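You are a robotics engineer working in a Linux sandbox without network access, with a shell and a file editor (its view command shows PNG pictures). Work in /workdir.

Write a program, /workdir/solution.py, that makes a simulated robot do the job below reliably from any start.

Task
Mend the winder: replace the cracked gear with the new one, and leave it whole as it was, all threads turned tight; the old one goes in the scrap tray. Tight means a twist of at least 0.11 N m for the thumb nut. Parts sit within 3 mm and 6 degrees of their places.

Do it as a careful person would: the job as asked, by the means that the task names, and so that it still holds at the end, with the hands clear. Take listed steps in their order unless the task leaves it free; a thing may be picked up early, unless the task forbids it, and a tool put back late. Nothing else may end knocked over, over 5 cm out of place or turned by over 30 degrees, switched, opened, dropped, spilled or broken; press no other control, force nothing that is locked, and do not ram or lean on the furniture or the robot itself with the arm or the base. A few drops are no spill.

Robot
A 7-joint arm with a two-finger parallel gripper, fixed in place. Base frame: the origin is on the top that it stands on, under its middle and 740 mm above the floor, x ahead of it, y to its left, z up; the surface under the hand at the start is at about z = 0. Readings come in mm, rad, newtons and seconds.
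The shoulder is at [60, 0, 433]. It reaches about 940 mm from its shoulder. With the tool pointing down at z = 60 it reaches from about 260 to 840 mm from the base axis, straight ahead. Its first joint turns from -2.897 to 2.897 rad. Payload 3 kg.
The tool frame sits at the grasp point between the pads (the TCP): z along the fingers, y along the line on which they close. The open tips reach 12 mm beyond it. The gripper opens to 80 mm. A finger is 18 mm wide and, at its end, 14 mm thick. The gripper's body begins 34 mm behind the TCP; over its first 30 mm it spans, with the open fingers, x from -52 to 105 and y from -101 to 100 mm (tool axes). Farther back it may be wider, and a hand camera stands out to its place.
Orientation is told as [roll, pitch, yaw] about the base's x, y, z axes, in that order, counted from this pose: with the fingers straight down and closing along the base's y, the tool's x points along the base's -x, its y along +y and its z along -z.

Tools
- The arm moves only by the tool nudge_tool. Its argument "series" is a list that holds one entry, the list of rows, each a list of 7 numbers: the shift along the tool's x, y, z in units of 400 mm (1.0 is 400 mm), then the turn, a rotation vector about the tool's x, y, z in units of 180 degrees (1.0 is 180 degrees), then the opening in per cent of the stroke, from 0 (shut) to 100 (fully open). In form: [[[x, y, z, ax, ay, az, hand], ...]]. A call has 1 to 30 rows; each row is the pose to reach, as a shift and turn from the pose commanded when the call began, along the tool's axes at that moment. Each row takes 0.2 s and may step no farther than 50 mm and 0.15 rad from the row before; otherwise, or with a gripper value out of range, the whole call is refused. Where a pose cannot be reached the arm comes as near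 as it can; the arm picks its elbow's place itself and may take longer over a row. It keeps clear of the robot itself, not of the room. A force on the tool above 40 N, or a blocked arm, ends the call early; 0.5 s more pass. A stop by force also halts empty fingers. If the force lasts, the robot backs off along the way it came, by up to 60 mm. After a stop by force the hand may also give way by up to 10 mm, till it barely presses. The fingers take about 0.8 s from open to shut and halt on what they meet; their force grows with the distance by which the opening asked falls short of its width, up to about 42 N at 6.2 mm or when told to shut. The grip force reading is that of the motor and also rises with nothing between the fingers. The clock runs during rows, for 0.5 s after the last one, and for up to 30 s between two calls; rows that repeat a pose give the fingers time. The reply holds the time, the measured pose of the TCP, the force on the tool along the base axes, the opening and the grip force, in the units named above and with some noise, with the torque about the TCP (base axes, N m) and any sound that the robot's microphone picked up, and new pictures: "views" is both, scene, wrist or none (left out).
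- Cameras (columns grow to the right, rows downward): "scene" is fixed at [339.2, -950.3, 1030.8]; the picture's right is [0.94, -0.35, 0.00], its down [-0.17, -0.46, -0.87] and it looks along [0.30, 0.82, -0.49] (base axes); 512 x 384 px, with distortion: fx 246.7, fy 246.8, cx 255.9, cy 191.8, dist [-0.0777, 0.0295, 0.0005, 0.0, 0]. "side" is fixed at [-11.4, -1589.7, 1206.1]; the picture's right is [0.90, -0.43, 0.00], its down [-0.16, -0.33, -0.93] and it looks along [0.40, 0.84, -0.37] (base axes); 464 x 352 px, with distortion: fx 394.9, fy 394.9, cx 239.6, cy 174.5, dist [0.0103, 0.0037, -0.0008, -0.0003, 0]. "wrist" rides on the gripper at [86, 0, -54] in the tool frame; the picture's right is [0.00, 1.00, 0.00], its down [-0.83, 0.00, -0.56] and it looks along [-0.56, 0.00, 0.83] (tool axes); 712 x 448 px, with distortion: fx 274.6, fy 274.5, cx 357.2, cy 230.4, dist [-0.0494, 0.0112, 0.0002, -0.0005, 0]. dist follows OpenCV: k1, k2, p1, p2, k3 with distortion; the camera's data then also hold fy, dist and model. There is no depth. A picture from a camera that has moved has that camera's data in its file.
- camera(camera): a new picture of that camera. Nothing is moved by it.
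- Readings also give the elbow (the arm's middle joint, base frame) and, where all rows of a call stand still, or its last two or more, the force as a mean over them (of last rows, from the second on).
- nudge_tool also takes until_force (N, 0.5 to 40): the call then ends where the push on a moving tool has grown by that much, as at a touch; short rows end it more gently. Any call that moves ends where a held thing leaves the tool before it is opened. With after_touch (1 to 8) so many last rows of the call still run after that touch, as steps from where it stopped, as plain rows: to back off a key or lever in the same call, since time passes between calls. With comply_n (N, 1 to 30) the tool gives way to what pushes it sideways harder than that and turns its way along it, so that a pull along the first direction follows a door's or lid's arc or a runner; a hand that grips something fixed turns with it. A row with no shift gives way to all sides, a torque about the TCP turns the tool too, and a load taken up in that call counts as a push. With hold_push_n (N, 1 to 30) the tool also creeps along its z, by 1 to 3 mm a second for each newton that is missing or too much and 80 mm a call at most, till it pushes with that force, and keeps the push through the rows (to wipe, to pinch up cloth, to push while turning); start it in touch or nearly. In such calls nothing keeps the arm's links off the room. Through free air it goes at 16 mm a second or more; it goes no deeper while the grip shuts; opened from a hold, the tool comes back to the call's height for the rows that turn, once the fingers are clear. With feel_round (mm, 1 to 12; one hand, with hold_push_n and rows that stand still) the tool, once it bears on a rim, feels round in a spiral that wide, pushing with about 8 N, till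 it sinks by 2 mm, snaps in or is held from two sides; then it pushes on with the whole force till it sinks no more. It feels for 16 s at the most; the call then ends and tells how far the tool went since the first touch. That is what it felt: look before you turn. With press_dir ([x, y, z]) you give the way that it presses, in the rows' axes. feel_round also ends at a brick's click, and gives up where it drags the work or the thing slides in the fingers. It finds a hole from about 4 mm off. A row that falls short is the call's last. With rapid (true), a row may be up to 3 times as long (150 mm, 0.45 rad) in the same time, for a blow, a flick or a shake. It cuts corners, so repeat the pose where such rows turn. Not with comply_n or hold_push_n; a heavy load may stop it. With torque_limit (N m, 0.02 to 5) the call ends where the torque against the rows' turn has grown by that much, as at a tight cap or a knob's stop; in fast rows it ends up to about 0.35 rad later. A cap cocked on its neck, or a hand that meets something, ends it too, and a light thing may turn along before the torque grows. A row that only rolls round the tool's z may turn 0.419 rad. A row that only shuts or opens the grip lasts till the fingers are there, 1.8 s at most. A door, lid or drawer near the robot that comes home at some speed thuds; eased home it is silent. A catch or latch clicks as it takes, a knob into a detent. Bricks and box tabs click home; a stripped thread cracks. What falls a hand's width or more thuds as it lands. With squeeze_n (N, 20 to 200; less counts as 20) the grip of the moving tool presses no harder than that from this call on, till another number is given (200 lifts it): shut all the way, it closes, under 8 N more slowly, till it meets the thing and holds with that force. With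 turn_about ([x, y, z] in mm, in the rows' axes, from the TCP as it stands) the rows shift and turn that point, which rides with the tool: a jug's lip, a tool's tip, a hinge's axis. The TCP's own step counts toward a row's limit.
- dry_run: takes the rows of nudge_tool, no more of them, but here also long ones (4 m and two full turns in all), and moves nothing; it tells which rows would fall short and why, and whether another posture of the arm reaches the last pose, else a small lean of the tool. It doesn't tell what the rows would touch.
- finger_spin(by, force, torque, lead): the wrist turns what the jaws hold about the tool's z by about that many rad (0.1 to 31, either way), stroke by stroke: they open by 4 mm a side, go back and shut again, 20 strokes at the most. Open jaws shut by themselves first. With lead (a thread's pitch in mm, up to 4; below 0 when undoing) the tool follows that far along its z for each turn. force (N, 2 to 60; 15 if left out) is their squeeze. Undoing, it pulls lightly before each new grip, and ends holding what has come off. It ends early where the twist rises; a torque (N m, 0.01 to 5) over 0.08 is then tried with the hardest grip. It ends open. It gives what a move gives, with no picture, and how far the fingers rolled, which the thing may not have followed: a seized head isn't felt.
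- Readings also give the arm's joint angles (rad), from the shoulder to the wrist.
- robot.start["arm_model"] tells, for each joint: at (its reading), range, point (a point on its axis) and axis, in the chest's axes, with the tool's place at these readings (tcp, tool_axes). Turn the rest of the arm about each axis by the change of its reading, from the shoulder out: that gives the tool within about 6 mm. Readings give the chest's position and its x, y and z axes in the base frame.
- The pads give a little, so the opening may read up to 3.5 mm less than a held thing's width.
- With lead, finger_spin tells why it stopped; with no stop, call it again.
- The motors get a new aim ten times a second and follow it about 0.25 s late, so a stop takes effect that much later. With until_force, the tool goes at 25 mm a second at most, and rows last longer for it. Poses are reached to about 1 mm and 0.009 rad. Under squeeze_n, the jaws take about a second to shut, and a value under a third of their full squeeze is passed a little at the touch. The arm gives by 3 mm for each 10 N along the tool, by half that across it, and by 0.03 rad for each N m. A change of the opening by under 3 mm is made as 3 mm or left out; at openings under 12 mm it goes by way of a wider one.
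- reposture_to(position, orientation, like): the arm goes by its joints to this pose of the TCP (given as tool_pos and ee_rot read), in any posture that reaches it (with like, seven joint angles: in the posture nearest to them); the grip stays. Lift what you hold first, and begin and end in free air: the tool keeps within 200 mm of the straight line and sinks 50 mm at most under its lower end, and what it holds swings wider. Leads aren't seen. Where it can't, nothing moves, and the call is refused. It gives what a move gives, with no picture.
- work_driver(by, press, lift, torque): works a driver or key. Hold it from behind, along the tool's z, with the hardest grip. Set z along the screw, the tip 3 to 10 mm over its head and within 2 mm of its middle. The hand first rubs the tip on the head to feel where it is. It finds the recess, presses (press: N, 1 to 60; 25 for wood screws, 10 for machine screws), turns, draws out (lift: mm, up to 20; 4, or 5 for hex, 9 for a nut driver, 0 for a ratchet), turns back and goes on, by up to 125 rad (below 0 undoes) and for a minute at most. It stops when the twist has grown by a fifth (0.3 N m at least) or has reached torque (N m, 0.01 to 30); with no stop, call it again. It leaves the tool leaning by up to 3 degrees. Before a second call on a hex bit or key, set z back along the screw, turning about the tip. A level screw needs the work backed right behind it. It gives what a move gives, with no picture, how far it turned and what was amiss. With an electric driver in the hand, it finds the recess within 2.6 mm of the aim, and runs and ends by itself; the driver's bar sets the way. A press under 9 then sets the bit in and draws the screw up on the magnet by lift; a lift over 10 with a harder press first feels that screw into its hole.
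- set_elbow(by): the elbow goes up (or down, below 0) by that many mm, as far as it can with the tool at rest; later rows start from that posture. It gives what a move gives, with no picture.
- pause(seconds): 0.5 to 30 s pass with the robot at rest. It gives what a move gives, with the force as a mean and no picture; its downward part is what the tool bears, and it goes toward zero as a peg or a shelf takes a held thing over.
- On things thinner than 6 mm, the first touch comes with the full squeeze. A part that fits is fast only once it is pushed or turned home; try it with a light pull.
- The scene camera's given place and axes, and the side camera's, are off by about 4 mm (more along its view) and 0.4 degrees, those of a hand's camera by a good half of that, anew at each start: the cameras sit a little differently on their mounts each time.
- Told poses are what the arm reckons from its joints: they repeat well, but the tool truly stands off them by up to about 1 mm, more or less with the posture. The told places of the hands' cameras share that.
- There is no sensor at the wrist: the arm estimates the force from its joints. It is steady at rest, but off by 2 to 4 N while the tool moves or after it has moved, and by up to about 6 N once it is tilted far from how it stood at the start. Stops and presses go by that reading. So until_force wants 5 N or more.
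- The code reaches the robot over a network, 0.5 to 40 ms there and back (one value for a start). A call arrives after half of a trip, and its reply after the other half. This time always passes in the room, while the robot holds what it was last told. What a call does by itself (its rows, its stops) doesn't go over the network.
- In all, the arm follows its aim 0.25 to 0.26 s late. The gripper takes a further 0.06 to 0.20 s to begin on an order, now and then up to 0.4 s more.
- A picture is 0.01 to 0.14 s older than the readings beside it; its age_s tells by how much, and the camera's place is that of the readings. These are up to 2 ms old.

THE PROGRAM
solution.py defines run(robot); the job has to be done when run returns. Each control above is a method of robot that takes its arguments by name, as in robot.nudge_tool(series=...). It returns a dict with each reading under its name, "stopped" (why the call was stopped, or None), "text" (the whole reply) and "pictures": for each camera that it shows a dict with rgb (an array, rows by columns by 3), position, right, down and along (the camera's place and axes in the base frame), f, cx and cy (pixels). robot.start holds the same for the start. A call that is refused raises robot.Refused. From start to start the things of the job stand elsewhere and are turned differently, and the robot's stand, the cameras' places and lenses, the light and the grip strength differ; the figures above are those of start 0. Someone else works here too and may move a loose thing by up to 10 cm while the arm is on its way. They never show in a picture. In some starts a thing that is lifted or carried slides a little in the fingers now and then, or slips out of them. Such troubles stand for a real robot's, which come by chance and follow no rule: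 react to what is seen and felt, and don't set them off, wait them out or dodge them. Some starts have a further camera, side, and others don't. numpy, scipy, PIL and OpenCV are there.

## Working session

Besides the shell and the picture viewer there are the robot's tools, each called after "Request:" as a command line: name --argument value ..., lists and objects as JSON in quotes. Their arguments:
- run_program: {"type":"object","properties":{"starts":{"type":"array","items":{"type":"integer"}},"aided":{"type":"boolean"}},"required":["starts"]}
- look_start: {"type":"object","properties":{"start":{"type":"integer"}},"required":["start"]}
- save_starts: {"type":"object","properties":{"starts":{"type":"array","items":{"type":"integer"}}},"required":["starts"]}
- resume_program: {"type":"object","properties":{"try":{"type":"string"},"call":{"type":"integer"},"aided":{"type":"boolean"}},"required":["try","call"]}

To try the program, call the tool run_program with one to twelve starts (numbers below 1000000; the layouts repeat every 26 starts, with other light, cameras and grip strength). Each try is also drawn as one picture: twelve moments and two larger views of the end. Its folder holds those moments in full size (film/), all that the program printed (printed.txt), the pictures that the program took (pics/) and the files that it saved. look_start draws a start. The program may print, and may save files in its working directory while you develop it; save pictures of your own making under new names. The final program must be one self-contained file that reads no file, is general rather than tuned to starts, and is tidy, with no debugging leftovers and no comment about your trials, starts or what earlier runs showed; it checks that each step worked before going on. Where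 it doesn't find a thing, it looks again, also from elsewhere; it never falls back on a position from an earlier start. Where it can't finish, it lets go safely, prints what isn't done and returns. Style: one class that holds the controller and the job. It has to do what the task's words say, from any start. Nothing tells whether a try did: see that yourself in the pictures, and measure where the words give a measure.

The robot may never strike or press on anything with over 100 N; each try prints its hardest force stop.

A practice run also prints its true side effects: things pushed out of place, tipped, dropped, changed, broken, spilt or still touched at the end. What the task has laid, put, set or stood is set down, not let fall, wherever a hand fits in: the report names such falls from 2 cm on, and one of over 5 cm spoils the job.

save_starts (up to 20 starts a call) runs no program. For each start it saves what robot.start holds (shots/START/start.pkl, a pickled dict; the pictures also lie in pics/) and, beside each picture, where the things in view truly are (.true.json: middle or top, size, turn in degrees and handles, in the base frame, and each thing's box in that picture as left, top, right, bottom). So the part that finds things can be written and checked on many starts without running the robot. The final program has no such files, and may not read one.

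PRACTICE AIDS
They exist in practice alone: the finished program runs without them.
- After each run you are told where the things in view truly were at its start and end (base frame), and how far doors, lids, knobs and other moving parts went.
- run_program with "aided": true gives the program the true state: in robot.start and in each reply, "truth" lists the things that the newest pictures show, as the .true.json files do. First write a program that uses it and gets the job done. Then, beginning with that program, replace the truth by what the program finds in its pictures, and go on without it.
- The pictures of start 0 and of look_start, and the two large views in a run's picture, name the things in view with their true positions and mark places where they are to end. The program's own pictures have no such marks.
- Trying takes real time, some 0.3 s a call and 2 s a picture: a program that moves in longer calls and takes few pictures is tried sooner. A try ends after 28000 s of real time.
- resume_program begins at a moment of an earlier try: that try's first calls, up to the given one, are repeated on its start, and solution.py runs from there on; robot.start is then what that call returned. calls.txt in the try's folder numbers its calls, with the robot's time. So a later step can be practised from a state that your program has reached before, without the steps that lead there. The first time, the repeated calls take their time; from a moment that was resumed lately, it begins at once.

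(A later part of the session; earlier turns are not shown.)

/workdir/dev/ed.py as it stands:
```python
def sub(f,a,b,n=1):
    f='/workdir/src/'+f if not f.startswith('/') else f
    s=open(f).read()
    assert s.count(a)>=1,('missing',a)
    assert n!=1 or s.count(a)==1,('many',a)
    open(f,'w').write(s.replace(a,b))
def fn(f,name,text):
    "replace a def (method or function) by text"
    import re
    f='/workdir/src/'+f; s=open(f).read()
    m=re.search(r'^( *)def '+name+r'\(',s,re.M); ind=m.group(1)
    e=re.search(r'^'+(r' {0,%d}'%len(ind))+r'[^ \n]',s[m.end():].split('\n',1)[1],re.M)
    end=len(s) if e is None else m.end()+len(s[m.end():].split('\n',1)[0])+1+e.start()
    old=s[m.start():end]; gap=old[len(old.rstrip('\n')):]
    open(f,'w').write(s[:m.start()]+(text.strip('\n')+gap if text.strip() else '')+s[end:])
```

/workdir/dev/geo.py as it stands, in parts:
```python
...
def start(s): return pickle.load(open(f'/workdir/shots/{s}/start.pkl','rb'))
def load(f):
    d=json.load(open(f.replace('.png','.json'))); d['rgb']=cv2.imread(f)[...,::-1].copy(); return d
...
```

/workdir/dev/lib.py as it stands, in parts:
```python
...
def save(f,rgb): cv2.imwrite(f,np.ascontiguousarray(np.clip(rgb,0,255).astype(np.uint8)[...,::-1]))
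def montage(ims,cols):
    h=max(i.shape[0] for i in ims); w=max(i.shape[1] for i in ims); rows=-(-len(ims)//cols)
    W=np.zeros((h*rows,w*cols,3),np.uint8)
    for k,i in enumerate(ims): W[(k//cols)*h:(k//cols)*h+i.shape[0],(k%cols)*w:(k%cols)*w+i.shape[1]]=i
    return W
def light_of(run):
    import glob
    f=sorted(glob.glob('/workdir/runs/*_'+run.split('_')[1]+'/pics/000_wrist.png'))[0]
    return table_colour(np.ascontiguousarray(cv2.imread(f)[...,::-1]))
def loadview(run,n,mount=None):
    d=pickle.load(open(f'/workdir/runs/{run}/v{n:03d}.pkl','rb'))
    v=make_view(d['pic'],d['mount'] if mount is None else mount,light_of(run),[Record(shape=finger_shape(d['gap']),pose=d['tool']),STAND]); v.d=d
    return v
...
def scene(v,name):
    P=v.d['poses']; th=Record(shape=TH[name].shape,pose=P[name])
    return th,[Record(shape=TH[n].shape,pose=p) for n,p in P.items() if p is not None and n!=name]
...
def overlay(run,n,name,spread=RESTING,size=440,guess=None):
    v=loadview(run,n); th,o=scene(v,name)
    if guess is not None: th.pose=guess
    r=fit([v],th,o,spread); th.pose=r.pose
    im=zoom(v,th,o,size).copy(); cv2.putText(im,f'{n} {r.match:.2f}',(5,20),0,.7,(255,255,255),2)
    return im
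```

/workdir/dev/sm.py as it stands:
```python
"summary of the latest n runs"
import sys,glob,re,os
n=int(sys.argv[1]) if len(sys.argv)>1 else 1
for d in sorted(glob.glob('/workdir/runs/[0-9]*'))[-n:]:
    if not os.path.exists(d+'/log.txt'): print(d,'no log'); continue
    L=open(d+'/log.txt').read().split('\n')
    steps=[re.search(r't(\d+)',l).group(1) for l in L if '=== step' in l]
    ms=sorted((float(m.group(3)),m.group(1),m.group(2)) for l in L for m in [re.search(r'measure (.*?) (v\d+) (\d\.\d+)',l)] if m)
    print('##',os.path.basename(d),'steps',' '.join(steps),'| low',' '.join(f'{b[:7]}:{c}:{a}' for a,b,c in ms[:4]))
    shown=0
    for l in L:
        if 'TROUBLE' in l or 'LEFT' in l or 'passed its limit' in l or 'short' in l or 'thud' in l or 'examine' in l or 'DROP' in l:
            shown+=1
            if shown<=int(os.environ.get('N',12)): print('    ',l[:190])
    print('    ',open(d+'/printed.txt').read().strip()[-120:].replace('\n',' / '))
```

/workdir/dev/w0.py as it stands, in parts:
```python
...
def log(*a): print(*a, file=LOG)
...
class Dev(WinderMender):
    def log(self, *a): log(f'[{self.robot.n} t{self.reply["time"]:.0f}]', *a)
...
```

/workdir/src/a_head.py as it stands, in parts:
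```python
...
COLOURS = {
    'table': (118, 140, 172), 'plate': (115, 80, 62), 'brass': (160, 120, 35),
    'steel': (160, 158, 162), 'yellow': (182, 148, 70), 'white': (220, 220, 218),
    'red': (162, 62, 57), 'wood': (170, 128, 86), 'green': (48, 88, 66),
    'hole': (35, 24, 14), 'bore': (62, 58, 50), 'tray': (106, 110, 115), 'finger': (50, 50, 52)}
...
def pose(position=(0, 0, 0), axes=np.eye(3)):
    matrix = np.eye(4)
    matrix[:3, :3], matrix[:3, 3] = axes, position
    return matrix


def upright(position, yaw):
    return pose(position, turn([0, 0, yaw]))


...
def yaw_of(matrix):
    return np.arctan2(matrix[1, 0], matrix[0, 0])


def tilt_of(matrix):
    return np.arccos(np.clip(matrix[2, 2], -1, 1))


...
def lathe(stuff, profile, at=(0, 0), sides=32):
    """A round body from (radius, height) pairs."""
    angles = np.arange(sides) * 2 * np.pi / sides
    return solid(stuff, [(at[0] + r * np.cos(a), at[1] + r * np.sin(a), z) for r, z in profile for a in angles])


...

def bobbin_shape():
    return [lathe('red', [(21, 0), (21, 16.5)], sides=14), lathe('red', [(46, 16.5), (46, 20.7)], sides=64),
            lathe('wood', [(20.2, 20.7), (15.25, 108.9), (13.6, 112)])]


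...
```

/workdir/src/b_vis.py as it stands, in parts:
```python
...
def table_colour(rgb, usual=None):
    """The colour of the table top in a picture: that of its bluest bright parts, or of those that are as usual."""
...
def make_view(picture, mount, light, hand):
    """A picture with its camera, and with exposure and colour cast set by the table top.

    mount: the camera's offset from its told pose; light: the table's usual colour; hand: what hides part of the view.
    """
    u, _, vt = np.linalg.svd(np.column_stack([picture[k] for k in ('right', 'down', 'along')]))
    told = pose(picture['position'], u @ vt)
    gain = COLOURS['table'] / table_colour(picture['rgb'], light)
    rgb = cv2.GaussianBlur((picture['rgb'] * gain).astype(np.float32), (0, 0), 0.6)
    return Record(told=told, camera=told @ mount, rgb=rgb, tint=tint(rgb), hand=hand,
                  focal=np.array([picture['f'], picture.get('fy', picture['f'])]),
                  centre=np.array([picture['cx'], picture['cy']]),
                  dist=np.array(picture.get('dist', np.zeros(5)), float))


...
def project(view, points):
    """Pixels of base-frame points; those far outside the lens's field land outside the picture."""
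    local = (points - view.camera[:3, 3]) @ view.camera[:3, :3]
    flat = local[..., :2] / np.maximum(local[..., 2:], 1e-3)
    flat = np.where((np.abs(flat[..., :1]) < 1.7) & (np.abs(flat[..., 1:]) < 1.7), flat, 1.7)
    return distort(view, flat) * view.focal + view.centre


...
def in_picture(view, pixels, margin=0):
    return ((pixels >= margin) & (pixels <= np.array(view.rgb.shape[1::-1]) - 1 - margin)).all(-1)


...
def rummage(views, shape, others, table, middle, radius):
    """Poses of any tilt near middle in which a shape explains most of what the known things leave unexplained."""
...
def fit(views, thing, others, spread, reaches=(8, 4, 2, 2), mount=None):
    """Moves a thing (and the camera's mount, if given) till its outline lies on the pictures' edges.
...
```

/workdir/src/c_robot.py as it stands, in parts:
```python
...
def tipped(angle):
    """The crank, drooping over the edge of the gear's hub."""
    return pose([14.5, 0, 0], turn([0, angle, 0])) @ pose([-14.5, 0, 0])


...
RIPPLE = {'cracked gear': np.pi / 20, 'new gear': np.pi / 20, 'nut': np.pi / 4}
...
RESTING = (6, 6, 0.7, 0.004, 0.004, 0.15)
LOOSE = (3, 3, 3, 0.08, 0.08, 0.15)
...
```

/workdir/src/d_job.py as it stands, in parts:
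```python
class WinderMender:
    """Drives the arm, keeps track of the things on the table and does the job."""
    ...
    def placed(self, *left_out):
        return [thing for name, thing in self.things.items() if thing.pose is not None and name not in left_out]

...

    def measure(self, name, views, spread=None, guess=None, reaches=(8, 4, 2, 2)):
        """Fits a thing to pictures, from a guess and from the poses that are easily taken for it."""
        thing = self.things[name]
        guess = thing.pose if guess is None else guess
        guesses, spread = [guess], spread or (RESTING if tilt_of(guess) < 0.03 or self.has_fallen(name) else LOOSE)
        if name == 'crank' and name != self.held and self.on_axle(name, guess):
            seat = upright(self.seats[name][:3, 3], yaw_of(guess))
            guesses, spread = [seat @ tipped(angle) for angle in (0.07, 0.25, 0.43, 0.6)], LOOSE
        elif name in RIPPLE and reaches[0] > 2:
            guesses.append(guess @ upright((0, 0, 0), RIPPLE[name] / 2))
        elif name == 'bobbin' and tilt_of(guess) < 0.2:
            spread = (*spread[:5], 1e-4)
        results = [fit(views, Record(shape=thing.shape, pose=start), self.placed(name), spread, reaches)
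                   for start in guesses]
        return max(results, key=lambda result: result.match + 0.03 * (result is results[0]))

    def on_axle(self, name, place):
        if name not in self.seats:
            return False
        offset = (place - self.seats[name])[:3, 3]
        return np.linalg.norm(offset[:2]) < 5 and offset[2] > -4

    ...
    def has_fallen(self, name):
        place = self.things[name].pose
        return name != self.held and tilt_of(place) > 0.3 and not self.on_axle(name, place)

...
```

Request:
run_program --starts '[140,204,211,212,219,224,113,123]'

```text
start 140: the program ran to its end; ended at 704 s after 447 calls; force stops 0; side effects: none; picture: runs/047_start140/film.png
truly, at the start (base frame, mm): new gear middle [776.0, -344.0, 22.0], turned -44.0 degrees; bobbin middle [434.0, -260.0, 77.0], turned 0.0 degrees; crank middle [537.0, -260.0, 78.0], turned 0.0 degrees; thumb nut middle [515.0, -260.0, 76.0], turned 0.0 degrees; cracked gear middle [515.0, -260.0, 43.0], turned 0.0 degrees; scrap tray top [40.0, -340.0, 4.0], turned 0.0 degrees; leaflet middle [501.0, -9.0, 133.0], turned 1.0 degrees; weaving cone middle [810.0, 90.0, 75.0], turned 0.0 degrees
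truly, at the end (base frame, mm): new gear middle [515.0, -259.0, 43.0], turned -89.0 degrees; bobbin middle [434.0, -259.0, 77.0], turned -6.0 degrees; crank middle [537.0, -259.0, 78.0], turned 0.0 degrees; thumb nut middle [515.0, -260.0, 76.0], turned 66.0 degrees; cracked gear middle [40.0, -337.0, 26.0], turned -68.0 degrees; scrap tray top [40.0, -340.0, 4.0], turned 0.0 degrees; leaflet middle [501.0, -9.0, 133.0], turned 1.0 degrees
The nut holds a twist of 0.40 N m.
LEFT []

start 204: the program ran to its end; ended at 948 s after 576 calls; force stops 0; side effects: none; picture: runs/047_start204/film.png
truly, at the start (base frame, mm): new gear middle [738.0, -199.0, 22.0], turned 140.0 degrees; bobbin middle [434.0, -260.0, 77.0], turned 0.0 degrees; crank middle [537.0, -260.0, 78.0], turned 0.0 degrees; thumb nut middle [515.0, -260.0, 76.0], turned 0.0 degrees; cracked gear middle [515.0, -260.0, 43.0], turned 0.0 degrees; scrap tray top [40.0, -340.0, 4.0], turned 0.0 degrees; leaflet middle [414.0, 64.0, 133.0], turned -2.0 degrees
truly, at the end (base frame, mm): new gear middle [738.0, -199.0, 22.0], turned 140.0 degrees; bobbin middle [341.0, -388.0, 56.0], turned -24.0 degrees; crank middle [581.0, -394.0, 23.0], turned 22.0 degrees; thumb nut middle [429.0, -388.0, 9.0], turned -23.0 degrees; cracked gear middle [40.0, -342.0, 26.0], turned -49.0 degrees; scrap tray top [40.0, -340.0, 4.0], turned 0.0 degrees
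Trouble: the cracked gear slipped out of the fingers.
Trouble: the new gear was not found.
Trouble: the new gear was not found.
Trouble: the new gear was not found.
Trouble: the new gear was not found.
Trouble: the new gear was not found.
LEFT ['fit the new gear', 'fit the bobbin', 'fit the crank', 'screw the nut on', 'check the winder']

start 211: the program ran to its end; ended at 654 s after 387 calls; force stops 0; side effects: none; picture: runs/047_start211/film.png
truly, at the start (base frame, mm): new gear middle [686.0, 351.0, 22.0], turned -174.0 degrees; bobbin middle [420.0, 194.0, 77.0], turned 45.0 degrees; crank middle [493.0, 266.0, 78.0], turned 45.0 degrees; thumb nut middle [477.0, 251.0, 76.0], turned 45.0 degrees; cracked gear middle [477.0, 251.0, 43.0], turned 45.0 degrees; scrap tray top [198.0, -141.0, 4.0], turned 45.0 degrees
truly, at the end (base frame, mm): new gear middle [477.0, 251.0, 43.0], turned -135.0 degrees; bobbin middle [420.0, 194.0, 77.0], turned 46.0 degrees; crank middle [492.0, 267.0, 78.0], turned 45.0 degrees; thumb nut middle [477.0, 251.0, 76.0], turned 161.0 degrees; cracked gear middle [213.0, -141.0, 26.0], turned -23.0 degrees; scrap tray top [198.0, -141.0, 4.0], turned 45.0 degrees; leaflet middle [291.0, 399.0, 133.0], turned 41.0 degrees
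The nut holds a twist of 0.31 N m.
LEFT []

start 212: the program ran to its end; ended at 696 s after 416 calls; force stops 0; side effects: none; picture: runs/047_start212/film.png
truly, at the start (base frame, mm): new gear middle [654.0, 581.0, 22.0], turned 20.0 degrees; bobbin middle [491.0, 264.0, 77.0], turned 45.0 degrees; crank middle [563.0, 337.0, 78.0], turned 45.0 degrees; thumb nut middle [548.0, 322.0, 76.0], turned 45.0 degrees; cracked gear middle [548.0, 322.0, 43.0], turned 45.0 degrees; scrap tray top [269.0, -71.0, 4.0], turned 45.0 degrees; leaflet middle [264.0, 455.0, 133.0], turned 7.0 degrees
truly, at the end (base frame, mm): new gear middle [548.0, 322.0, 43.0], turned 136.0 degrees; bobbin middle [491.0, 265.0, 77.0], turned 44.0 degrees; crank middle [562.0, 338.0, 78.0], turned 46.0 degrees; thumb nut middle [548.0, 322.0, 76.0], turned 21.0 degrees; cracked gear middle [267.0, -75.0, 26.0], turned 0.0 degrees; scrap tray top [269.0, -71.0, 4.0], turned 45.0 degrees; leaflet middle [264.0, 455.0, 133.0], turned 7.0 degrees
The nut holds a twist of 0.43 N m.
LEFT []

start 219: the program ran to its end; ended at 780 s after 465 calls; force stops 0; side effects: none; picture: runs/047_start219/film.png
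truly, at the start (base frame, mm): new gear middle [236.0, -133.0, 22.0], turned -56.0 degrees; bobbin middle [358.0, 160.0, 77.0], turned -135.0 degrees; crank middle [285.0, 87.0, 78.0], turned -135.0 degrees; cracked gear middle [300.0, 103.0, 43.0], turned -135.0 degrees; scrap tray top [580.0, 495.0, 4.0], turned -135.0 degrees; leaflet middle [659.0, 73.0, 133.0], turned -123.0 degrees; weaving cone middle [340.0, -353.0, 75.0], turned -135.0 degrees
truly, at the end (base frame, mm): new gear middle [300.0, 103.0, 43.0], turned -44.0 degrees; bobbin middle [358.0, 160.0, 77.0], turned -141.0 degrees; crank middle [286.0, 87.0, 78.0], turned -133.0 degrees; thumb nut middle [300.0, 103.0, 76.0], turned -70.0 degrees; cracked gear middle [585.0, 500.0, 26.0], turned -113.0 degrees; scrap tray top [580.0, 495.0, 4.0], turned -135.0 degrees; leaflet middle [659.0, 73.0, 133.0], turned -123.0 degrees
Trouble: the crank does not sit well in the fingers.
The nut holds a twist of 0.41 N m.
LEFT []

start 224: the program ran to its end; ended at 658 s after 376 calls; force stops 0; side effects: none; picture: runs/047_start224/film.png
truly, at the start (base frame, mm): new gear middle [827.0, -294.0, 22.0], turned -86.0 degrees; bobbin middle [484.0, -260.0, 77.0], turned 0.0 degrees; crank middle [587.0, -260.0, 78.0], turned 0.0 degrees; thumb nut middle [565.0, -260.0, 76.0], turned 0.0 degrees; cracked gear middle [565.0, -260.0, 43.0], turned 0.0 degrees; scrap tray top [90.0, -340.0, 4.0], turned 0.0 degrees; leaflet middle [510.0, 3.0, 133.0], turned 1.0 degrees
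truly, at the end (base frame, mm): new gear middle [565.0, -259.0, 43.0], turned -90.0 degrees; bobbin middle [484.0, -260.0, 77.0], turned -2.0 degrees; crank middle [586.0, -259.0, 78.0], turned 0.0 degrees; thumb nut middle [565.0, -260.0, 76.0], turned 66.0 degrees; cracked gear middle [88.0, -338.0, 26.0], turned -67.0 degrees; scrap tray top [90.0, -340.0, 4.0], turned 0.0 degrees; leaflet middle [510.0, 3.0, 133.0], turned 1.0 degrees
The nut holds a twist of 0.43 N m.
LEFT []

start 113: the program ran to its end; ended at 648 s after 395 calls; force stops 0; side effects: none; picture: runs/047_start113/film.png
truly, at the start (base frame, mm): new gear middle [745.0, 391.0, 22.0], turned 45.0 degrees; bobbin middle [420.0, 123.0, 77.0], turned 45.0 degrees; crank middle [493.0, 196.0, 78.0], turned 45.0 degrees; thumb nut middle [477.0, 180.0, 76.0], turned 45.0 degrees; cracked gear middle [477.0, 180.0, 43.0], turned 45.0 degrees; scrap tray top [198.0, -212.0, 4.0], turned 45.0 degrees; leaflet middle [258.0, 334.0, 133.0], turned 60.0 degrees
truly, at the end (base frame, mm): new gear middle [477.0, 180.0, 43.0], turned -45.0 degrees; bobbin middle [420.0, 123.0, 77.0], turned 45.0 degrees; crank middle [492.0, 196.0, 78.0], turned 44.0 degrees; thumb nut middle [477.0, 180.0, 76.0], turned 112.0 degrees; cracked gear middle [196.0, -209.0, 26.0], turned -45.0 degrees; scrap tray top [198.0, -212.0, 4.0], turned 45.0 degrees; leaflet middle [258.0, 334.0, 133.0], turned 60.0 degrees
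The nut holds a twist of 0.37 N m.
LEFT []

start 123: the program ran to its end; ended at 621 s after 369 calls; force stops 0; side effects: none; picture: runs/047_start123/film.png
truly, at the start (base frame, mm): new gear middle [802.0, -201.0, 22.0], turned 24.0 degrees; bobbin middle [484.0, -260.0, 77.0], turned 0.0 degrees; crank middle [587.0, -260.0, 78.0], turned 0.0 degrees; thumb nut middle [565.0, -260.0, 76.0], turned 0.0 degrees; cracked gear middle [565.0, -260.0, 43.0], turned 0.0 degrees; scrap tray top [90.0, -340.0, 4.0], turned 0.0 degrees; leaflet middle [482.0, -13.0, 133.0], turned 2.0 degrees; scrap tray middle [90.0, -340.0, 11.0], turned 0.0 degrees
truly, at the end (base frame, mm): new gear middle [565.0, -260.0, 43.0], turned -1.0 degrees; bobbin middle [484.0, -260.0, 77.0], turned 0.0 degrees; crank middle [586.0, -260.0, 78.0], turned 0.0 degrees; thumb nut middle [565.0, -260.0, 76.0], turned 65.0 degrees; cracked gear middle [88.0, -342.0, 26.0], turned -68.0 degrees; scrap tray top [90.0, -340.0, 4.0], turned 0.0 degrees; leaflet middle [482.0, -13.0, 133.0], turned 2.0 degrees
The nut holds a twist of 0.42 N m.
LEFT []
```

```bash
cd /workdir; N=4 python dev/sm.py 8; grep "new gear" runs/047_start204/log.txt | head -14 | cut -c1-180;  grep "new gear" runs/047_start140/log.txt | head -20 | cut -c1-120; grep -B6 -A8 TROUBLE runs/047_start219/log.txt | cut -c1-160
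```

```text
## 047_start113 steps 32 52 203 231 262 296 362 393 419 626 644 | low cracked:v152:0.52 crank:v132:0.77 crank:v130:0.78 nut:v271:0.78
     [395 t648] LEFT []
     The nut holds a twist of 0.37 N m. / LEFT []
## 047_start123 steps 31 50 199 226 256 291 352 383 409 599 618 | low cracked:v152:0.48 tray:v179:0.74 crank:v128:0.77 new gea:v211:0.77
     [369 t621] LEFT []
     The nut holds a twist of 0.42 N m. / LEFT []
## 047_start140 steps 44 68 219 249 280 315 377 414 440 682 701 | low cracked:v159:0.5 crank:v266:0.57 crank:v150:0.68 crank:v261:0.68
     [447 t704] LEFT []
     The nut holds a twist of 0.40 N m. / LEFT []
## 047_start204 steps 68 92 238 276 306 382 | low new gea:v448:0.39 new gea:v514:0.42 new gea:v311:0.43 new gea:v375:0.44
     [208 t325] TROUBLE the cracked gear slipped out of the fingers
     [220 t337]   examine cracked gear v220 True best 0.80 [ 473.13 -278.33   97.81] 130 (513.4,-260.0,21.9 y172.1 t0.6)  cpu 7.9
     [257 t402]   examine new gear v257 False best 0.16 [ 739.87 -196.05    0.04] 130 (739.9,-196.1,0.0 y0.2 t0.0)  cpu 8.3
     [266 t420]   examine new gear v266 False best 0.32 [ 739.87 -196.05    0.04] 260 (739.9,-196.1,0.0 y0.2 t0.0)  cpu 7.9
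     gear was not found. / LEFT ['fit the new gear', 'fit the bobbin', 'fit the crank', 'screw the nut on', 'check the winder']
## 047_start211 steps 33 53 208 239 270 311 352 383 412 633 651 | low cracked:v151:0.64 tray:v178:0.74 crank:v232:0.78 crank:v142:0.8
     [387 t654] LEFT []
     The nut holds a twist of 0.31 N m. / LEFT []
## 047_start212 steps 34 53 204 235 266 302 375 407 434 672 692 | low cracked:v151:0.65 tray:v178:0.68 new gea:v194:0.69 crank:v142:0.8
     [416 t696] LEFT []
     The nut holds a twist of 0.43 N m. / LEFT []
## 047_start219 steps 63 89 251 294 335 375 415 462 494 760 777 | low tray:v216:0.39 crank:v168:0.53 crank:v279:0.56 crank:v177:0.76
     [168 t284] TROUBLE the crank does not sit well in the fingers
     [465 t780] LEFT []
     Trouble: the crank does not sit well in the fingers. / The nut holds a twist of 0.41 N m. / LEFT []
## 047_start224 steps 29 49 198 229 260 295 359 392 422 635 654 | low cracked:v150:0.5 tray:v177:0.63 crank:v247:0.76 crank:v251:0.76
     [376 t658] LEFT []
     The nut holds a twist of 0.43 N m. / LEFT []
[8 t9]   seek new gear v5 0.14 (2.2,-295.0,-0.0 y3.8 t0.0) 
[8 t9]   seek new gear v8 0.56 (743.5,-195.2,0.2 y-8.5 t0.0) 
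[11 t13]   seek new gear v11 0.13 (740.8,-182.6,-0.0 y-4.0 t0.0) 
[18 t25]   seek new gear v18 0.17 (4.5,-302.4,-0.0 y-1.3 t0.0) 
[21 t29]   seek new gear v21 0.04 (358.3,-560.6,-0.0 y-0.2 t0.0) 
[24 t34]   seek new gear v24 0.75 (741.4,-198.5,0.1 y4.9 t0.0) 
[27 t38]   seek new gear v27 0.45 (739.9,-196.1,0.0 y0.2 t0.0) 
[30 t41]   seek new gear v30 0.23 (940.9,51.6,0.1 y-4.1 t0.0) 
[33 t46]   seek new gear v33 0.10 (569.2,116.9,-0.0 y0.6 t0.0) 
[38 t53]   seek new gear v38 0.12 (254.1,112.9,0.0 y3.1 t0.0) 
[41 t57]   seek new gear v41 0.00 None 
[44 t62]   seek new gear v44 0.08 (569.8,120.5,0.0 y1.9 t0.0) 
[242 t382]   grasp new gear [707.58  -0.28  26.04  -0.     0.     0.02] hold (0.0,0.0,26.0 y-15.0 t0.0)
[247 t391]   measure new gear v247 0.46 (739.2,-199.0,-0.6 y3.3 t0.6) moved [-0.63 -2.9  -0.64] 
[9 t12]   seek new gear v5 0.58 (771.5,-344.8,0.2 y-8.5 t0.0) 
[9 t12]   seek new gear v9 0.17 (940.9,47.2,0.0 y-1.2 t0.0) 
[12 t16]   seek new gear v12 0.72 (774.9,-342.5,-0.2 y1.0 t0.1) 
[196 t322]   measure new gear v196 0.75 (776.0,-344.6,0.2 y1.4 t0.0) moved [ 1.15 -2.06  0.35] 
[201 t329]   measure new gear v201 0.80 (775.7,-344.7,0.3 y1.2 t0.1) moved [-0.35 -0.16  0.11] 
[209 t342]   measure new gear v209 0.78 (727.1,-336.9,0.4 y1.3 t0.1) moved [-0.7   0.57  0.07] 
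[210 t342]   grasp new gear [747.29  -0.47  26.35  -0.    -0.     0.23] hold (-0.0,0.0,26.0 y-15.0 t0.0)
[214 t348]   measure new gear v214 0.83 (727.1,-337.0,0.4 y1.2 t0.2) moved [-0.   -0.19  0.  ] 
[216 t352]   measure new gear v216 0.76 (726.8,-337.0,0.4 y1.2 t0.1) moved [-0.23 -0.    0.07] 
[218 t354]   measure new gear v218 0.72 (726.9,-336.8,-0.3 y1.6 t1.1) moved [ 0.25  0.1  -0.68] 
[223 t362]   measure new gear v223 0.88 (514.8,-260.6,83.8 y-89.7 t1.2) moved [0.14 0.03 0.23] 
[227 t373]   measure new gear v227 0.88 (514.2,-260.3,21.3 y-89.8 t0.2) moved [-0.36 -0.11  0.36] 
[227 t373]   let go new gear (514.2,-260.3,21.3 y-89.8 t0.2) [0.3, -0.2, 1.4] [0.1, -0.01, -0.05] [-0.407, 0.738, -0.08,
[230 t377]   measure new gear v230 0.92 (514.0,-260.3,21.2 y-89.8 t0.1) moved [-0.2  -0.05 -0.09] 
[271 t432]   measure new gear v271 0.96 (514.6,-260.3,21.0 y-89.0 t0.2) moved [ 0.59 -0.01 -0.27] 
[445 t701]   measure new gear v442 0.84 (514.4,-260.1,21.7 y-88.9 t0.1) moved [-0.25  0.27  0.76] 
[155 t259]   travel [223.87   0.19 132.21   0.56   0.13  -1.21] q [-0.61  0.17  0.59  2.96  0.97  0.5   0.04]
[156 t260]   measure crank v156 0.88 (300.6,103.1,57.5 y-134.9 t4.3) moved [-0.65  0.82  0.19] 
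[158 t264]   measure crank v158 0.89 (300.7,103.1,57.6 y-135.0 t4.1) moved [ 0.05 -0.02  0.05] 
[160 t267]   measure crank v160 0.91 (301.1,103.1,57.2 y-135.1 t4.0) moved [ 0.32  0.03 -0.47] 
[167 t283]   travel [573.07   0.74  63.68  -0.1    0.54   0.18] q [ 0.54  1.    0.27  1.51 -0.34  1.23  0.03]
[168 t284]   measure crank v168 0.53 (442.3,403.2,29.7 y-18.8 t2.9) moved [ 1.11  0.62 -2.17] 
[168 t284] TROUBLE the crank does not sit well in the fingers
[171 t286]   travel [573.07   0.74  63.68  -0.1    0.54   0.18] q [ 0.54  1.    0.27  1.52 -0.34  1.22  0.04]
[172 t286]   measure crank v172 0.80 (444.0,403.2,32.4 y-22.7 t1.1) moved [ 1.31 -0.58  0.43] 
   [174] nudge_tool {'until_force': 6} STOP tool_pos: [483.2, 387.4, 32.9] | force: [1.2, -1.4, 2.1] | stopped in row 9: the force on the tool changed by as muc
[174 t291]   let go crank (442.0,404.4,2.0 y-22.4 t0.3) [1.2, -1.4, 2.1] [0.44, 0.28, -0.2] [0.552, 1.079, 0.26, 1.454, -0.339, 1.215, 0.031]
[177 t294]   measure crank v177 0.76 (441.4,405.0,0.6 y-22.7 t0.1) moved [-0.12  1.32  0.63] 
[177 t294] === step 3 done
   cpu 2.7 mount [-0.11 -2.05 -8.58]
[178 t294]   grasp bobbin [338.54   0.49 116.    -0.     0.     0.03] hold (0.0,0.0,95.0 y165.0 t0.0)
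```

```bash
cd /workdir; cat > /tmp/t.py <<'E'
import sys; sys.path.insert(0,'/workdir/dev')
from lib import *
v=loadview('047_start204',247); v2=loadview('047_start204',257)
a=overlay('047_start204',247,'new gear',size=448); b=overlay('047_start204',257,'new gear',size=448)
save('/tmp/m.png',np.vstack([np.hstack([v.d['pic']['rgb'],a[:448,:448]]) if a.shape[:2]>=(448,448) else np.hstack([v.d['pic']['rgb'],cv2.resize(a,(448,448))]),np.hstack([np.clip(v2.rgb,0,255).astype(np.uint8),cv2.resize(b,(448,448))])]))
for w in (v,v2):
    print(table_colour(w.d['pic']['rgb'],light_of('047_start204')),light_of('047_start204'))
    for p in ((738+40,-199,12),(738,-199+40,12),(738+80,-199,0),(738,-199+80,0),(738,-199-80,0)):
        px=project(w,np.array([p],float))[0].astype(int)
        if in_picture(w,px): print(p,w.d['pic']['rgb'][px[1],px[0]],w.rgb[px[1],px[0]].round())
E
python /tmp/t.py
```

```text
[150. 163. 179.] [145. 157. 171.]
(778, -199, 12) [255 255 252] [201. 219. 242.]
(738, -159, 12) [254 254 244] [200. 218. 235.]
(818, -199, 0) [156 167 178] [123. 144. 171.]
(738, -119, 0) [145 158 174] [114. 136. 168.]
(738, -279, 0) [164 173 184] [129. 149. 177.]
[147. 161. 179.] [145. 157. 171.]
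(778, -199, 12) [254 255 252] [204. 222. 243.]
(738, -159, 12) [255 253 242] [205. 221. 233.]
(818, -199, 0) [159 168 180] [128. 146. 173.]
(738, -119, 0) [145 157 174] [116. 137. 167.]
(738, -279, 0) [165 174 186] [132. 151. 179.]
```

View /tmp/m.png

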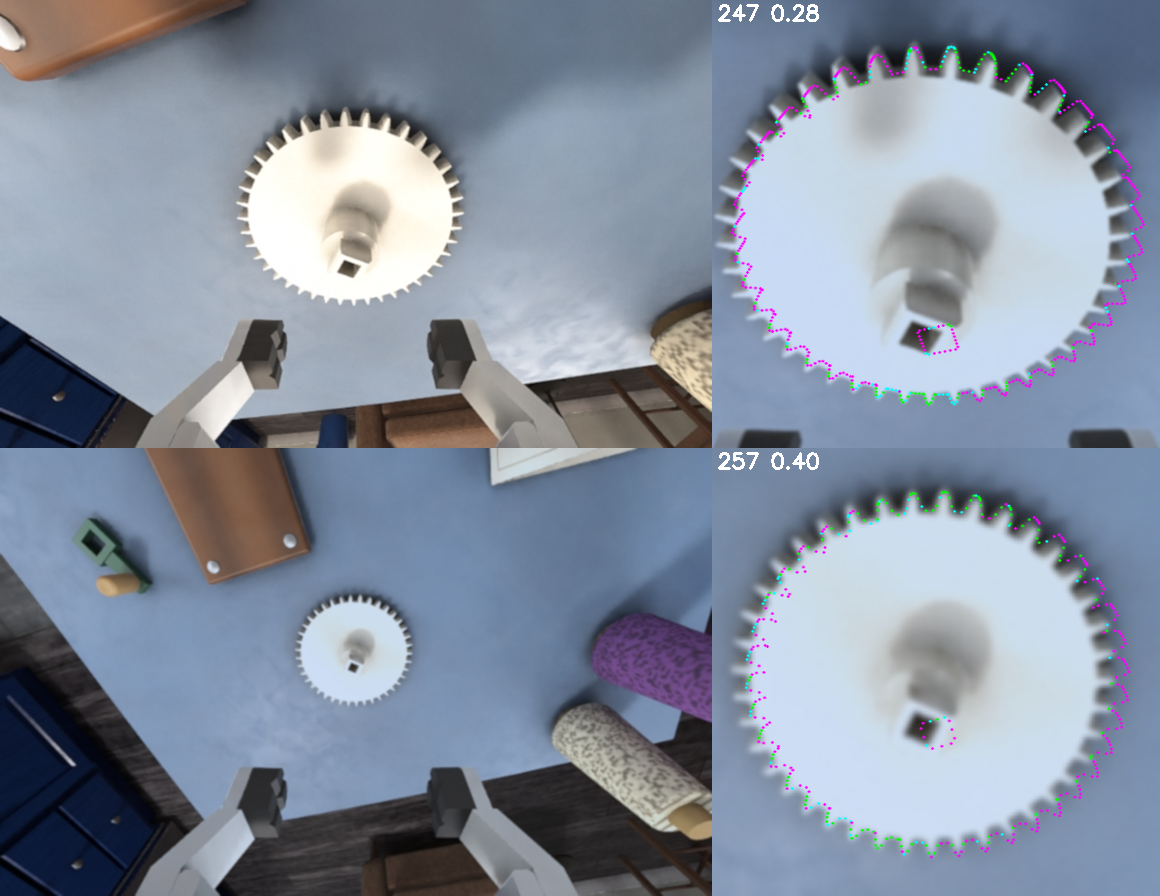

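```bash
cd /workdir; cat > dev/conv.py <<'E'
"convergence of gear fits from offsets"
import sys; sys.path.insert(0,'/workdir/dev')
from lib import *
import glob,re
class R: pass
r=R(); r.start=pickle.load(open('/workdir/shots/0/start.pkl','rb')); m=WinderMender(r)
cases=[('047_start204',n,(738,-199,0,140)) for n in (8,24,27,247,251,254,257)]
for d in sorted(glob.glob('/workdir/runs/04[37]_*')):
    L=open(d+'/log.txt').read()
    for k in list(re.finditer(r'measure new gear v(\d+) (0\.[789]\d) \(([-\d.]+),([-\d.]+),([-\d.]+) y([-\d.]+)',L))[:2]:
        cases.append((d.split('/')[-1],int(k.group(1)),tuple(float(k.group(i)) for i in (3,4,5,6))))
rng=np.random.default_rng(0); tot=[]; t=time.process_time()
for run,n,(x,y,z,yaw) in cases[int(sys.argv[1])::2]:
    v=loadview(run,n); res=[]
    for k in m.things: m.things[k].pose=v.d['poses'][k]
    for i in range(6):
        a=rng.uniform(0,6.3); off=(3,6)[i%2]
        m.things['new gear'].pose=upright((x+off*np.cos(a),y+off*np.sin(a),0),rng.uniform(0,6))
        res.append(m.measure('new gear',[v]).match)
    tot+=[x>max(res)-0.1 for x in res]
    print(run,n,np.array(res))
print(np.mean(tot),(time.process_time()-t)/len(tot))
E
python dev/conv.py 0 > /tmp/d0 2>&1 & python dev/conv.py 1 > /tmp/d1 2>&1; wait; cat /tmp/d0 /tmp/d1
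```

```text
047_start204 8 [0.7  0.71 0.7  0.69 0.7  0.7 ]
047_start204 27 [0.83 0.84 0.82 0.45 0.84 0.84]
047_start204 251 [0.83 0.83 0.83 0.84 0.83 0.82]
047_start204 257 [0.81 0.81 0.8  0.35 0.81 0.38]
043_start130 192 [0.8  0.32 0.8  0.41 0.81 0.8 ]
043_start131 197 [0.83 0.26 0.83 0.33 0.83 0.44]
043_start132 192 [0.77 0.77 0.78 0.3  0.78 0.76]
043_start133 192 [0.8  0.22 0.8  0.23 0.81 0.26]
043_start135 196 [0.87 0.35 0.87 0.35 0.86 0.87]
043_start136 215 [0.81 0.36 0.81 0.33 0.82 0.4 ]
043_start142 197 [0.83 0.84 0.83 0.41 0.83 0.83]
047_start113 194 [0.85 0.34 0.85 0.3  0.85 0.27]
047_start123 194 [0.83 0.84 0.84 0.84 0.84 0.34]
047_start140 201 [0.8  0.42 0.8  0.38 0.8  0.37]
047_start211 192 [0.87 0.2  0.78 0.22 0.79 0.24]
047_start212 203 [0.84 0.81 0.82 0.46 0.85 0.84]
047_start219 229 [0.92 0.23 0.88 0.23 0.6  0.28]
047_start224 192 [0.86 0.86 0.86 0.31 0.86 0.33]
0.6759259259259259 0.20438528512962964
047_start204 24 [0.75 0.76 0.77 0.78 0.77 0.75]
047_start204 247 [0.82 0.31 0.82 0.25 0.85 0.27]
047_start204 254 [0.76 0.43 0.75 0.75 0.75 0.37]
043_start130 186 [0.84 0.84 0.84 0.85 0.84 0.48]
043_start131 192 [0.85 0.48 0.85 0.82 0.85 0.85]
043_start132 186 [0.84 0.83 0.83 0.52 0.82 0.47]
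043_start133 190 [0.87 0.29 0.87 0.31 0.9  0.26]
043_start135 191 [0.83 0.45 0.83 0.84 0.84 0.84]
043_start136 210 [0.82 0.81 0.81 0.81 0.81 0.81]
043_start142 192 [0.82 0.43 0.83 0.83 0.83 0.82]
047_start113 189 [0.85 0.84 0.84 0.44 0.83 0.84]
047_start123 189 [0.86 0.85 0.87 0.86 0.86 0.85]
047_start140 196 [0.79 0.47 0.77 0.78 0.78 0.47]
047_start211 190 [0.85 0.27 0.85 0.26 0.88 0.3 ]
047_start212 188 [0.8  0.8  0.79 0.82 0.79 0.8 ]
047_start219 227 [0.93 0.31 0.92 0.29 0.93 0.3 ]
047_start224 187 [0.82 0.82 0.83 0.82 0.81 0.44]
0.7647058823529411 0.11363401378431373
```

```bash
cd /workdir; python - <<'E'
import sys; sys.path.insert(0,'dev')
from ed import *
A,B,D='a_head.py','b_vis.py','d_job.py'
fn(D,'measure','''
    def measure(self, name, views, spread=None, guess=None, reaches=(8, 4, 2, 2)):
        """Fits a thing to pictures, from a guess and from the poses that are easily taken for it."""
        thing, others = self.things[name], self.placed(name)
        guess = thing.pose if guess is None else guess
        guesses, spread = [guess], spread or (RESTING if tilt_of(guess) < 0.03 or self.has_fallen(name) else LOOSE)
        if name == 'crank' and name != self.held and self.on_axle(name, guess):
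            seat = upright(self.seats[name][:3, 3], yaw_of(guess))
            guesses, spread = [seat @ tipped(angle) for angle in (0.07, 0.25, 0.43, 0.6)], LOOSE
        elif name == 'bobbin' and tilt_of(guess) < 0.2:
            spread = (*spread[:5], 1e-4)
        elif name.endswith('gear'):
            blank = Record(shape=blank_shape(thing.shape[0].stuff), pose=guess)
            guesses.append(fit(views, blank, others, (*spread[:3], 0.004, 0.004, 1e-4), (18, 12, 8, 6)).pose)
        if name in RIPPLE:
            guesses += [each @ upright((0, 0, 0), RIPPLE[name] / 2) for each in guesses]
        results = [fit(views, Record(shape=thing.shape, pose=start), others, spread, reaches) for start in guesses]
        return max(results, key=lambda result: result.match + 0.03 * (result is results[0]))
''')
sub(A,"def bobbin_shape():",'''def blank_shape(stuff):
    """A gear without its teeth, which are easily taken for one another."""
    return [lathe(stuff, [(59.5, 0), (59.5, 11.9)], sides=48)]


def bobbin_shape():''')
sub(B,"""    gain = COLOURS['table'] / table_colour(picture['rgb'], light)
    rgb = cv2.GaussianBlur((picture['rgb'] * gain).astype(np.float32), (0, 0), 0.6)
""","""    rgb = picture['rgb'] * (COLOURS['table'] / table_colour(picture['rgb'], light))
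    burnt = np.clip((picture['rgb'].min(2, keepdims=True) - 215.0) / 30, 0, 1)
    rgb += burnt * (np.maximum(rgb.max(2, keepdims=True), COLOURS['white']) - rgb)
    rgb = cv2.GaussianBlur(rgb.astype(np.float32), (0, 0), 0.6)
""")
E
python dev/conv.py 0 > /tmp/d0 2>&1 & python dev/conv.py 1 > /tmp/d1 2>&1; wait; cat /tmp/d0 /tmp/d1
```

```text
047_start204 8 [0.72 0.72 0.71 0.69 0.71 0.73]
047_start204 27 [0.91 0.92 0.91 0.92 0.92 0.92]
047_start204 251 [0.84 0.84 0.84 0.85 0.84 0.83]
047_start204 257 [0.84 0.81 0.8  0.83 0.84 0.84]
043_start130 192 [0.82 0.83 0.82 0.82 0.82 0.82]
043_start131 197 [0.84 0.85 0.84 0.83 0.84 0.84]
043_start132 192 [0.76 0.76 0.78 0.77 0.78 0.75]
043_start133 192 [0.8  0.25 0.8  0.32 0.82 0.8 ]
043_start135 196 [0.87 0.86 0.87 0.87 0.87 0.87]
043_start136 215 [0.81 0.81 0.81 0.81 0.82 0.81]
043_start142 197 [0.84 0.84 0.84 0.83 0.84 0.84]
047_start113 194 [0.84 0.84 0.84 0.83 0.84 0.83]
047_start123 194 [0.84 0.85 0.85 0.84 0.84 0.83]
047_start140 201 [0.8  0.45 0.8  0.8  0.8  0.81]
047_start211 192 [0.87 0.33 0.79 0.37 0.79 0.81]
047_start212 203 [0.84 0.83 0.82 0.84 0.85 0.84]
047_start219 229 [0.92 0.88 0.88 0.9  0.88 0.88]
047_start224 192 [0.86 0.86 0.86 0.86 0.86 0.85]
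0.9537037037037037 0.43453952621296293
047_start204 24 [0.77 0.77 0.76 0.77 0.77 0.77]
047_start204 247 [0.83 0.85 0.84 0.88 0.87 0.88]
047_start204 254 [0.79 0.79 0.79 0.79 0.79 0.78]
043_start130 186 [0.84 0.86 0.84 0.85 0.84 0.84]
043_start131 192 [0.85 0.84 0.84 0.83 0.84 0.85]
043_start132 186 [0.84 0.82 0.83 0.84 0.82 0.83]
043_start133 190 [0.87 0.87 0.87 0.87 0.9  0.91]
043_start135 191 [0.83 0.84 0.84 0.84 0.84 0.84]
043_start136 210 [0.81 0.8  0.81 0.81 0.81 0.8 ]
043_start142 192 [0.81 0.82 0.83 0.83 0.82 0.82]
047_start113 189 [0.85 0.84 0.84 0.84 0.83 0.83]
047_start123 189 [0.86 0.85 0.87 0.86 0.86 0.85]
047_start140 196 [0.8  0.78 0.78 0.8  0.79 0.79]
047_start211 190 [0.85 0.86 0.86 0.86 0.88 0.87]
047_start212 188 [0.81 0.8  0.79 0.81 0.79 0.8 ]
047_start219 227 [0.93 0.93 0.92 0.96 0.94 0.93]
047_start224 187 [0.81 0.83 0.82 0.82 0.81 0.82]
1.0 0.24301105609803922
```

```bash
cd /workdir; grep -h "v279\|v216 " runs/047_start219/log.txt | cut -c1-150; grep -h "v266\|v150" runs/047_start140/log.txt | cut -c1-150; cat > /tmp/t.py <<'E'
import sys; sys.path.insert(0,'/workdir/dev')
from lib import *
ims=[overlay('047_start219',216,'tray',size=400),overlay('047_start219',168,'crank',LOOSE,size=400),overlay('047_start219',279,'crank',LOOSE,size=400),overlay('047_start140',266,'crank',LOOSE,size=400),overlay('047_start140',150,'crank',LOOSE,size=400),overlay('043_start132',248,'crank',LOOSE,size=400)]
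save('/tmp/m.png',montage(ims,3))
views=[loadview('047_start204',n) for n in (251,254,257)]
st=pickle.load(open('/workdir/runs/047_start204/state5.pkl','rb'))
th,o=scene(views[0],'new gear')
G=rummage(views,th.shape,o,st['state']['table'],th.pose[:3,3],130)
for g in G[:4]: print(g[:3,3],np.degrees(tilt_of(g)))
E
python /tmp/t.py
```

```text
[216 t367]   measure cracked gear v216 0.91 (586.1,498.3,34.0 y-108.4 t0.5) moved [-0.13  0.08 -0.34] 
[216 t367]   measure tray v216 0.39 (584.2,497.9,0.2 y-134.9 t0.9) moved [-1.42 -0.83  1.73] 
[279 t474]   measure crank v279 0.56 (442.2,405.1,0.0 y-20.9 t1.9) moved [ 1.11  0.37 -1.04] 
[150 t249]   measure crank v150 0.68 (499.6,-405.5,-2.0 y-22.2 t0.1) moved [ 2.17 -1.14 -2.05] 
[266 t425]   measure crank v266 0.57 (497.7,-405.4,-0.9 y-23.5 t3.8) moved [ 0.09 -1.51 -1.16] 
[ 740.27 -204.27   -9.06] 4.746378950130139
[ 739.52 -199.32   -3.34] 6.08500020138935
[ 735.76 -201.09   -2.65] 10.636037977671084
[ 734.51 -198.77   -0.31] 14.890725417646546
```

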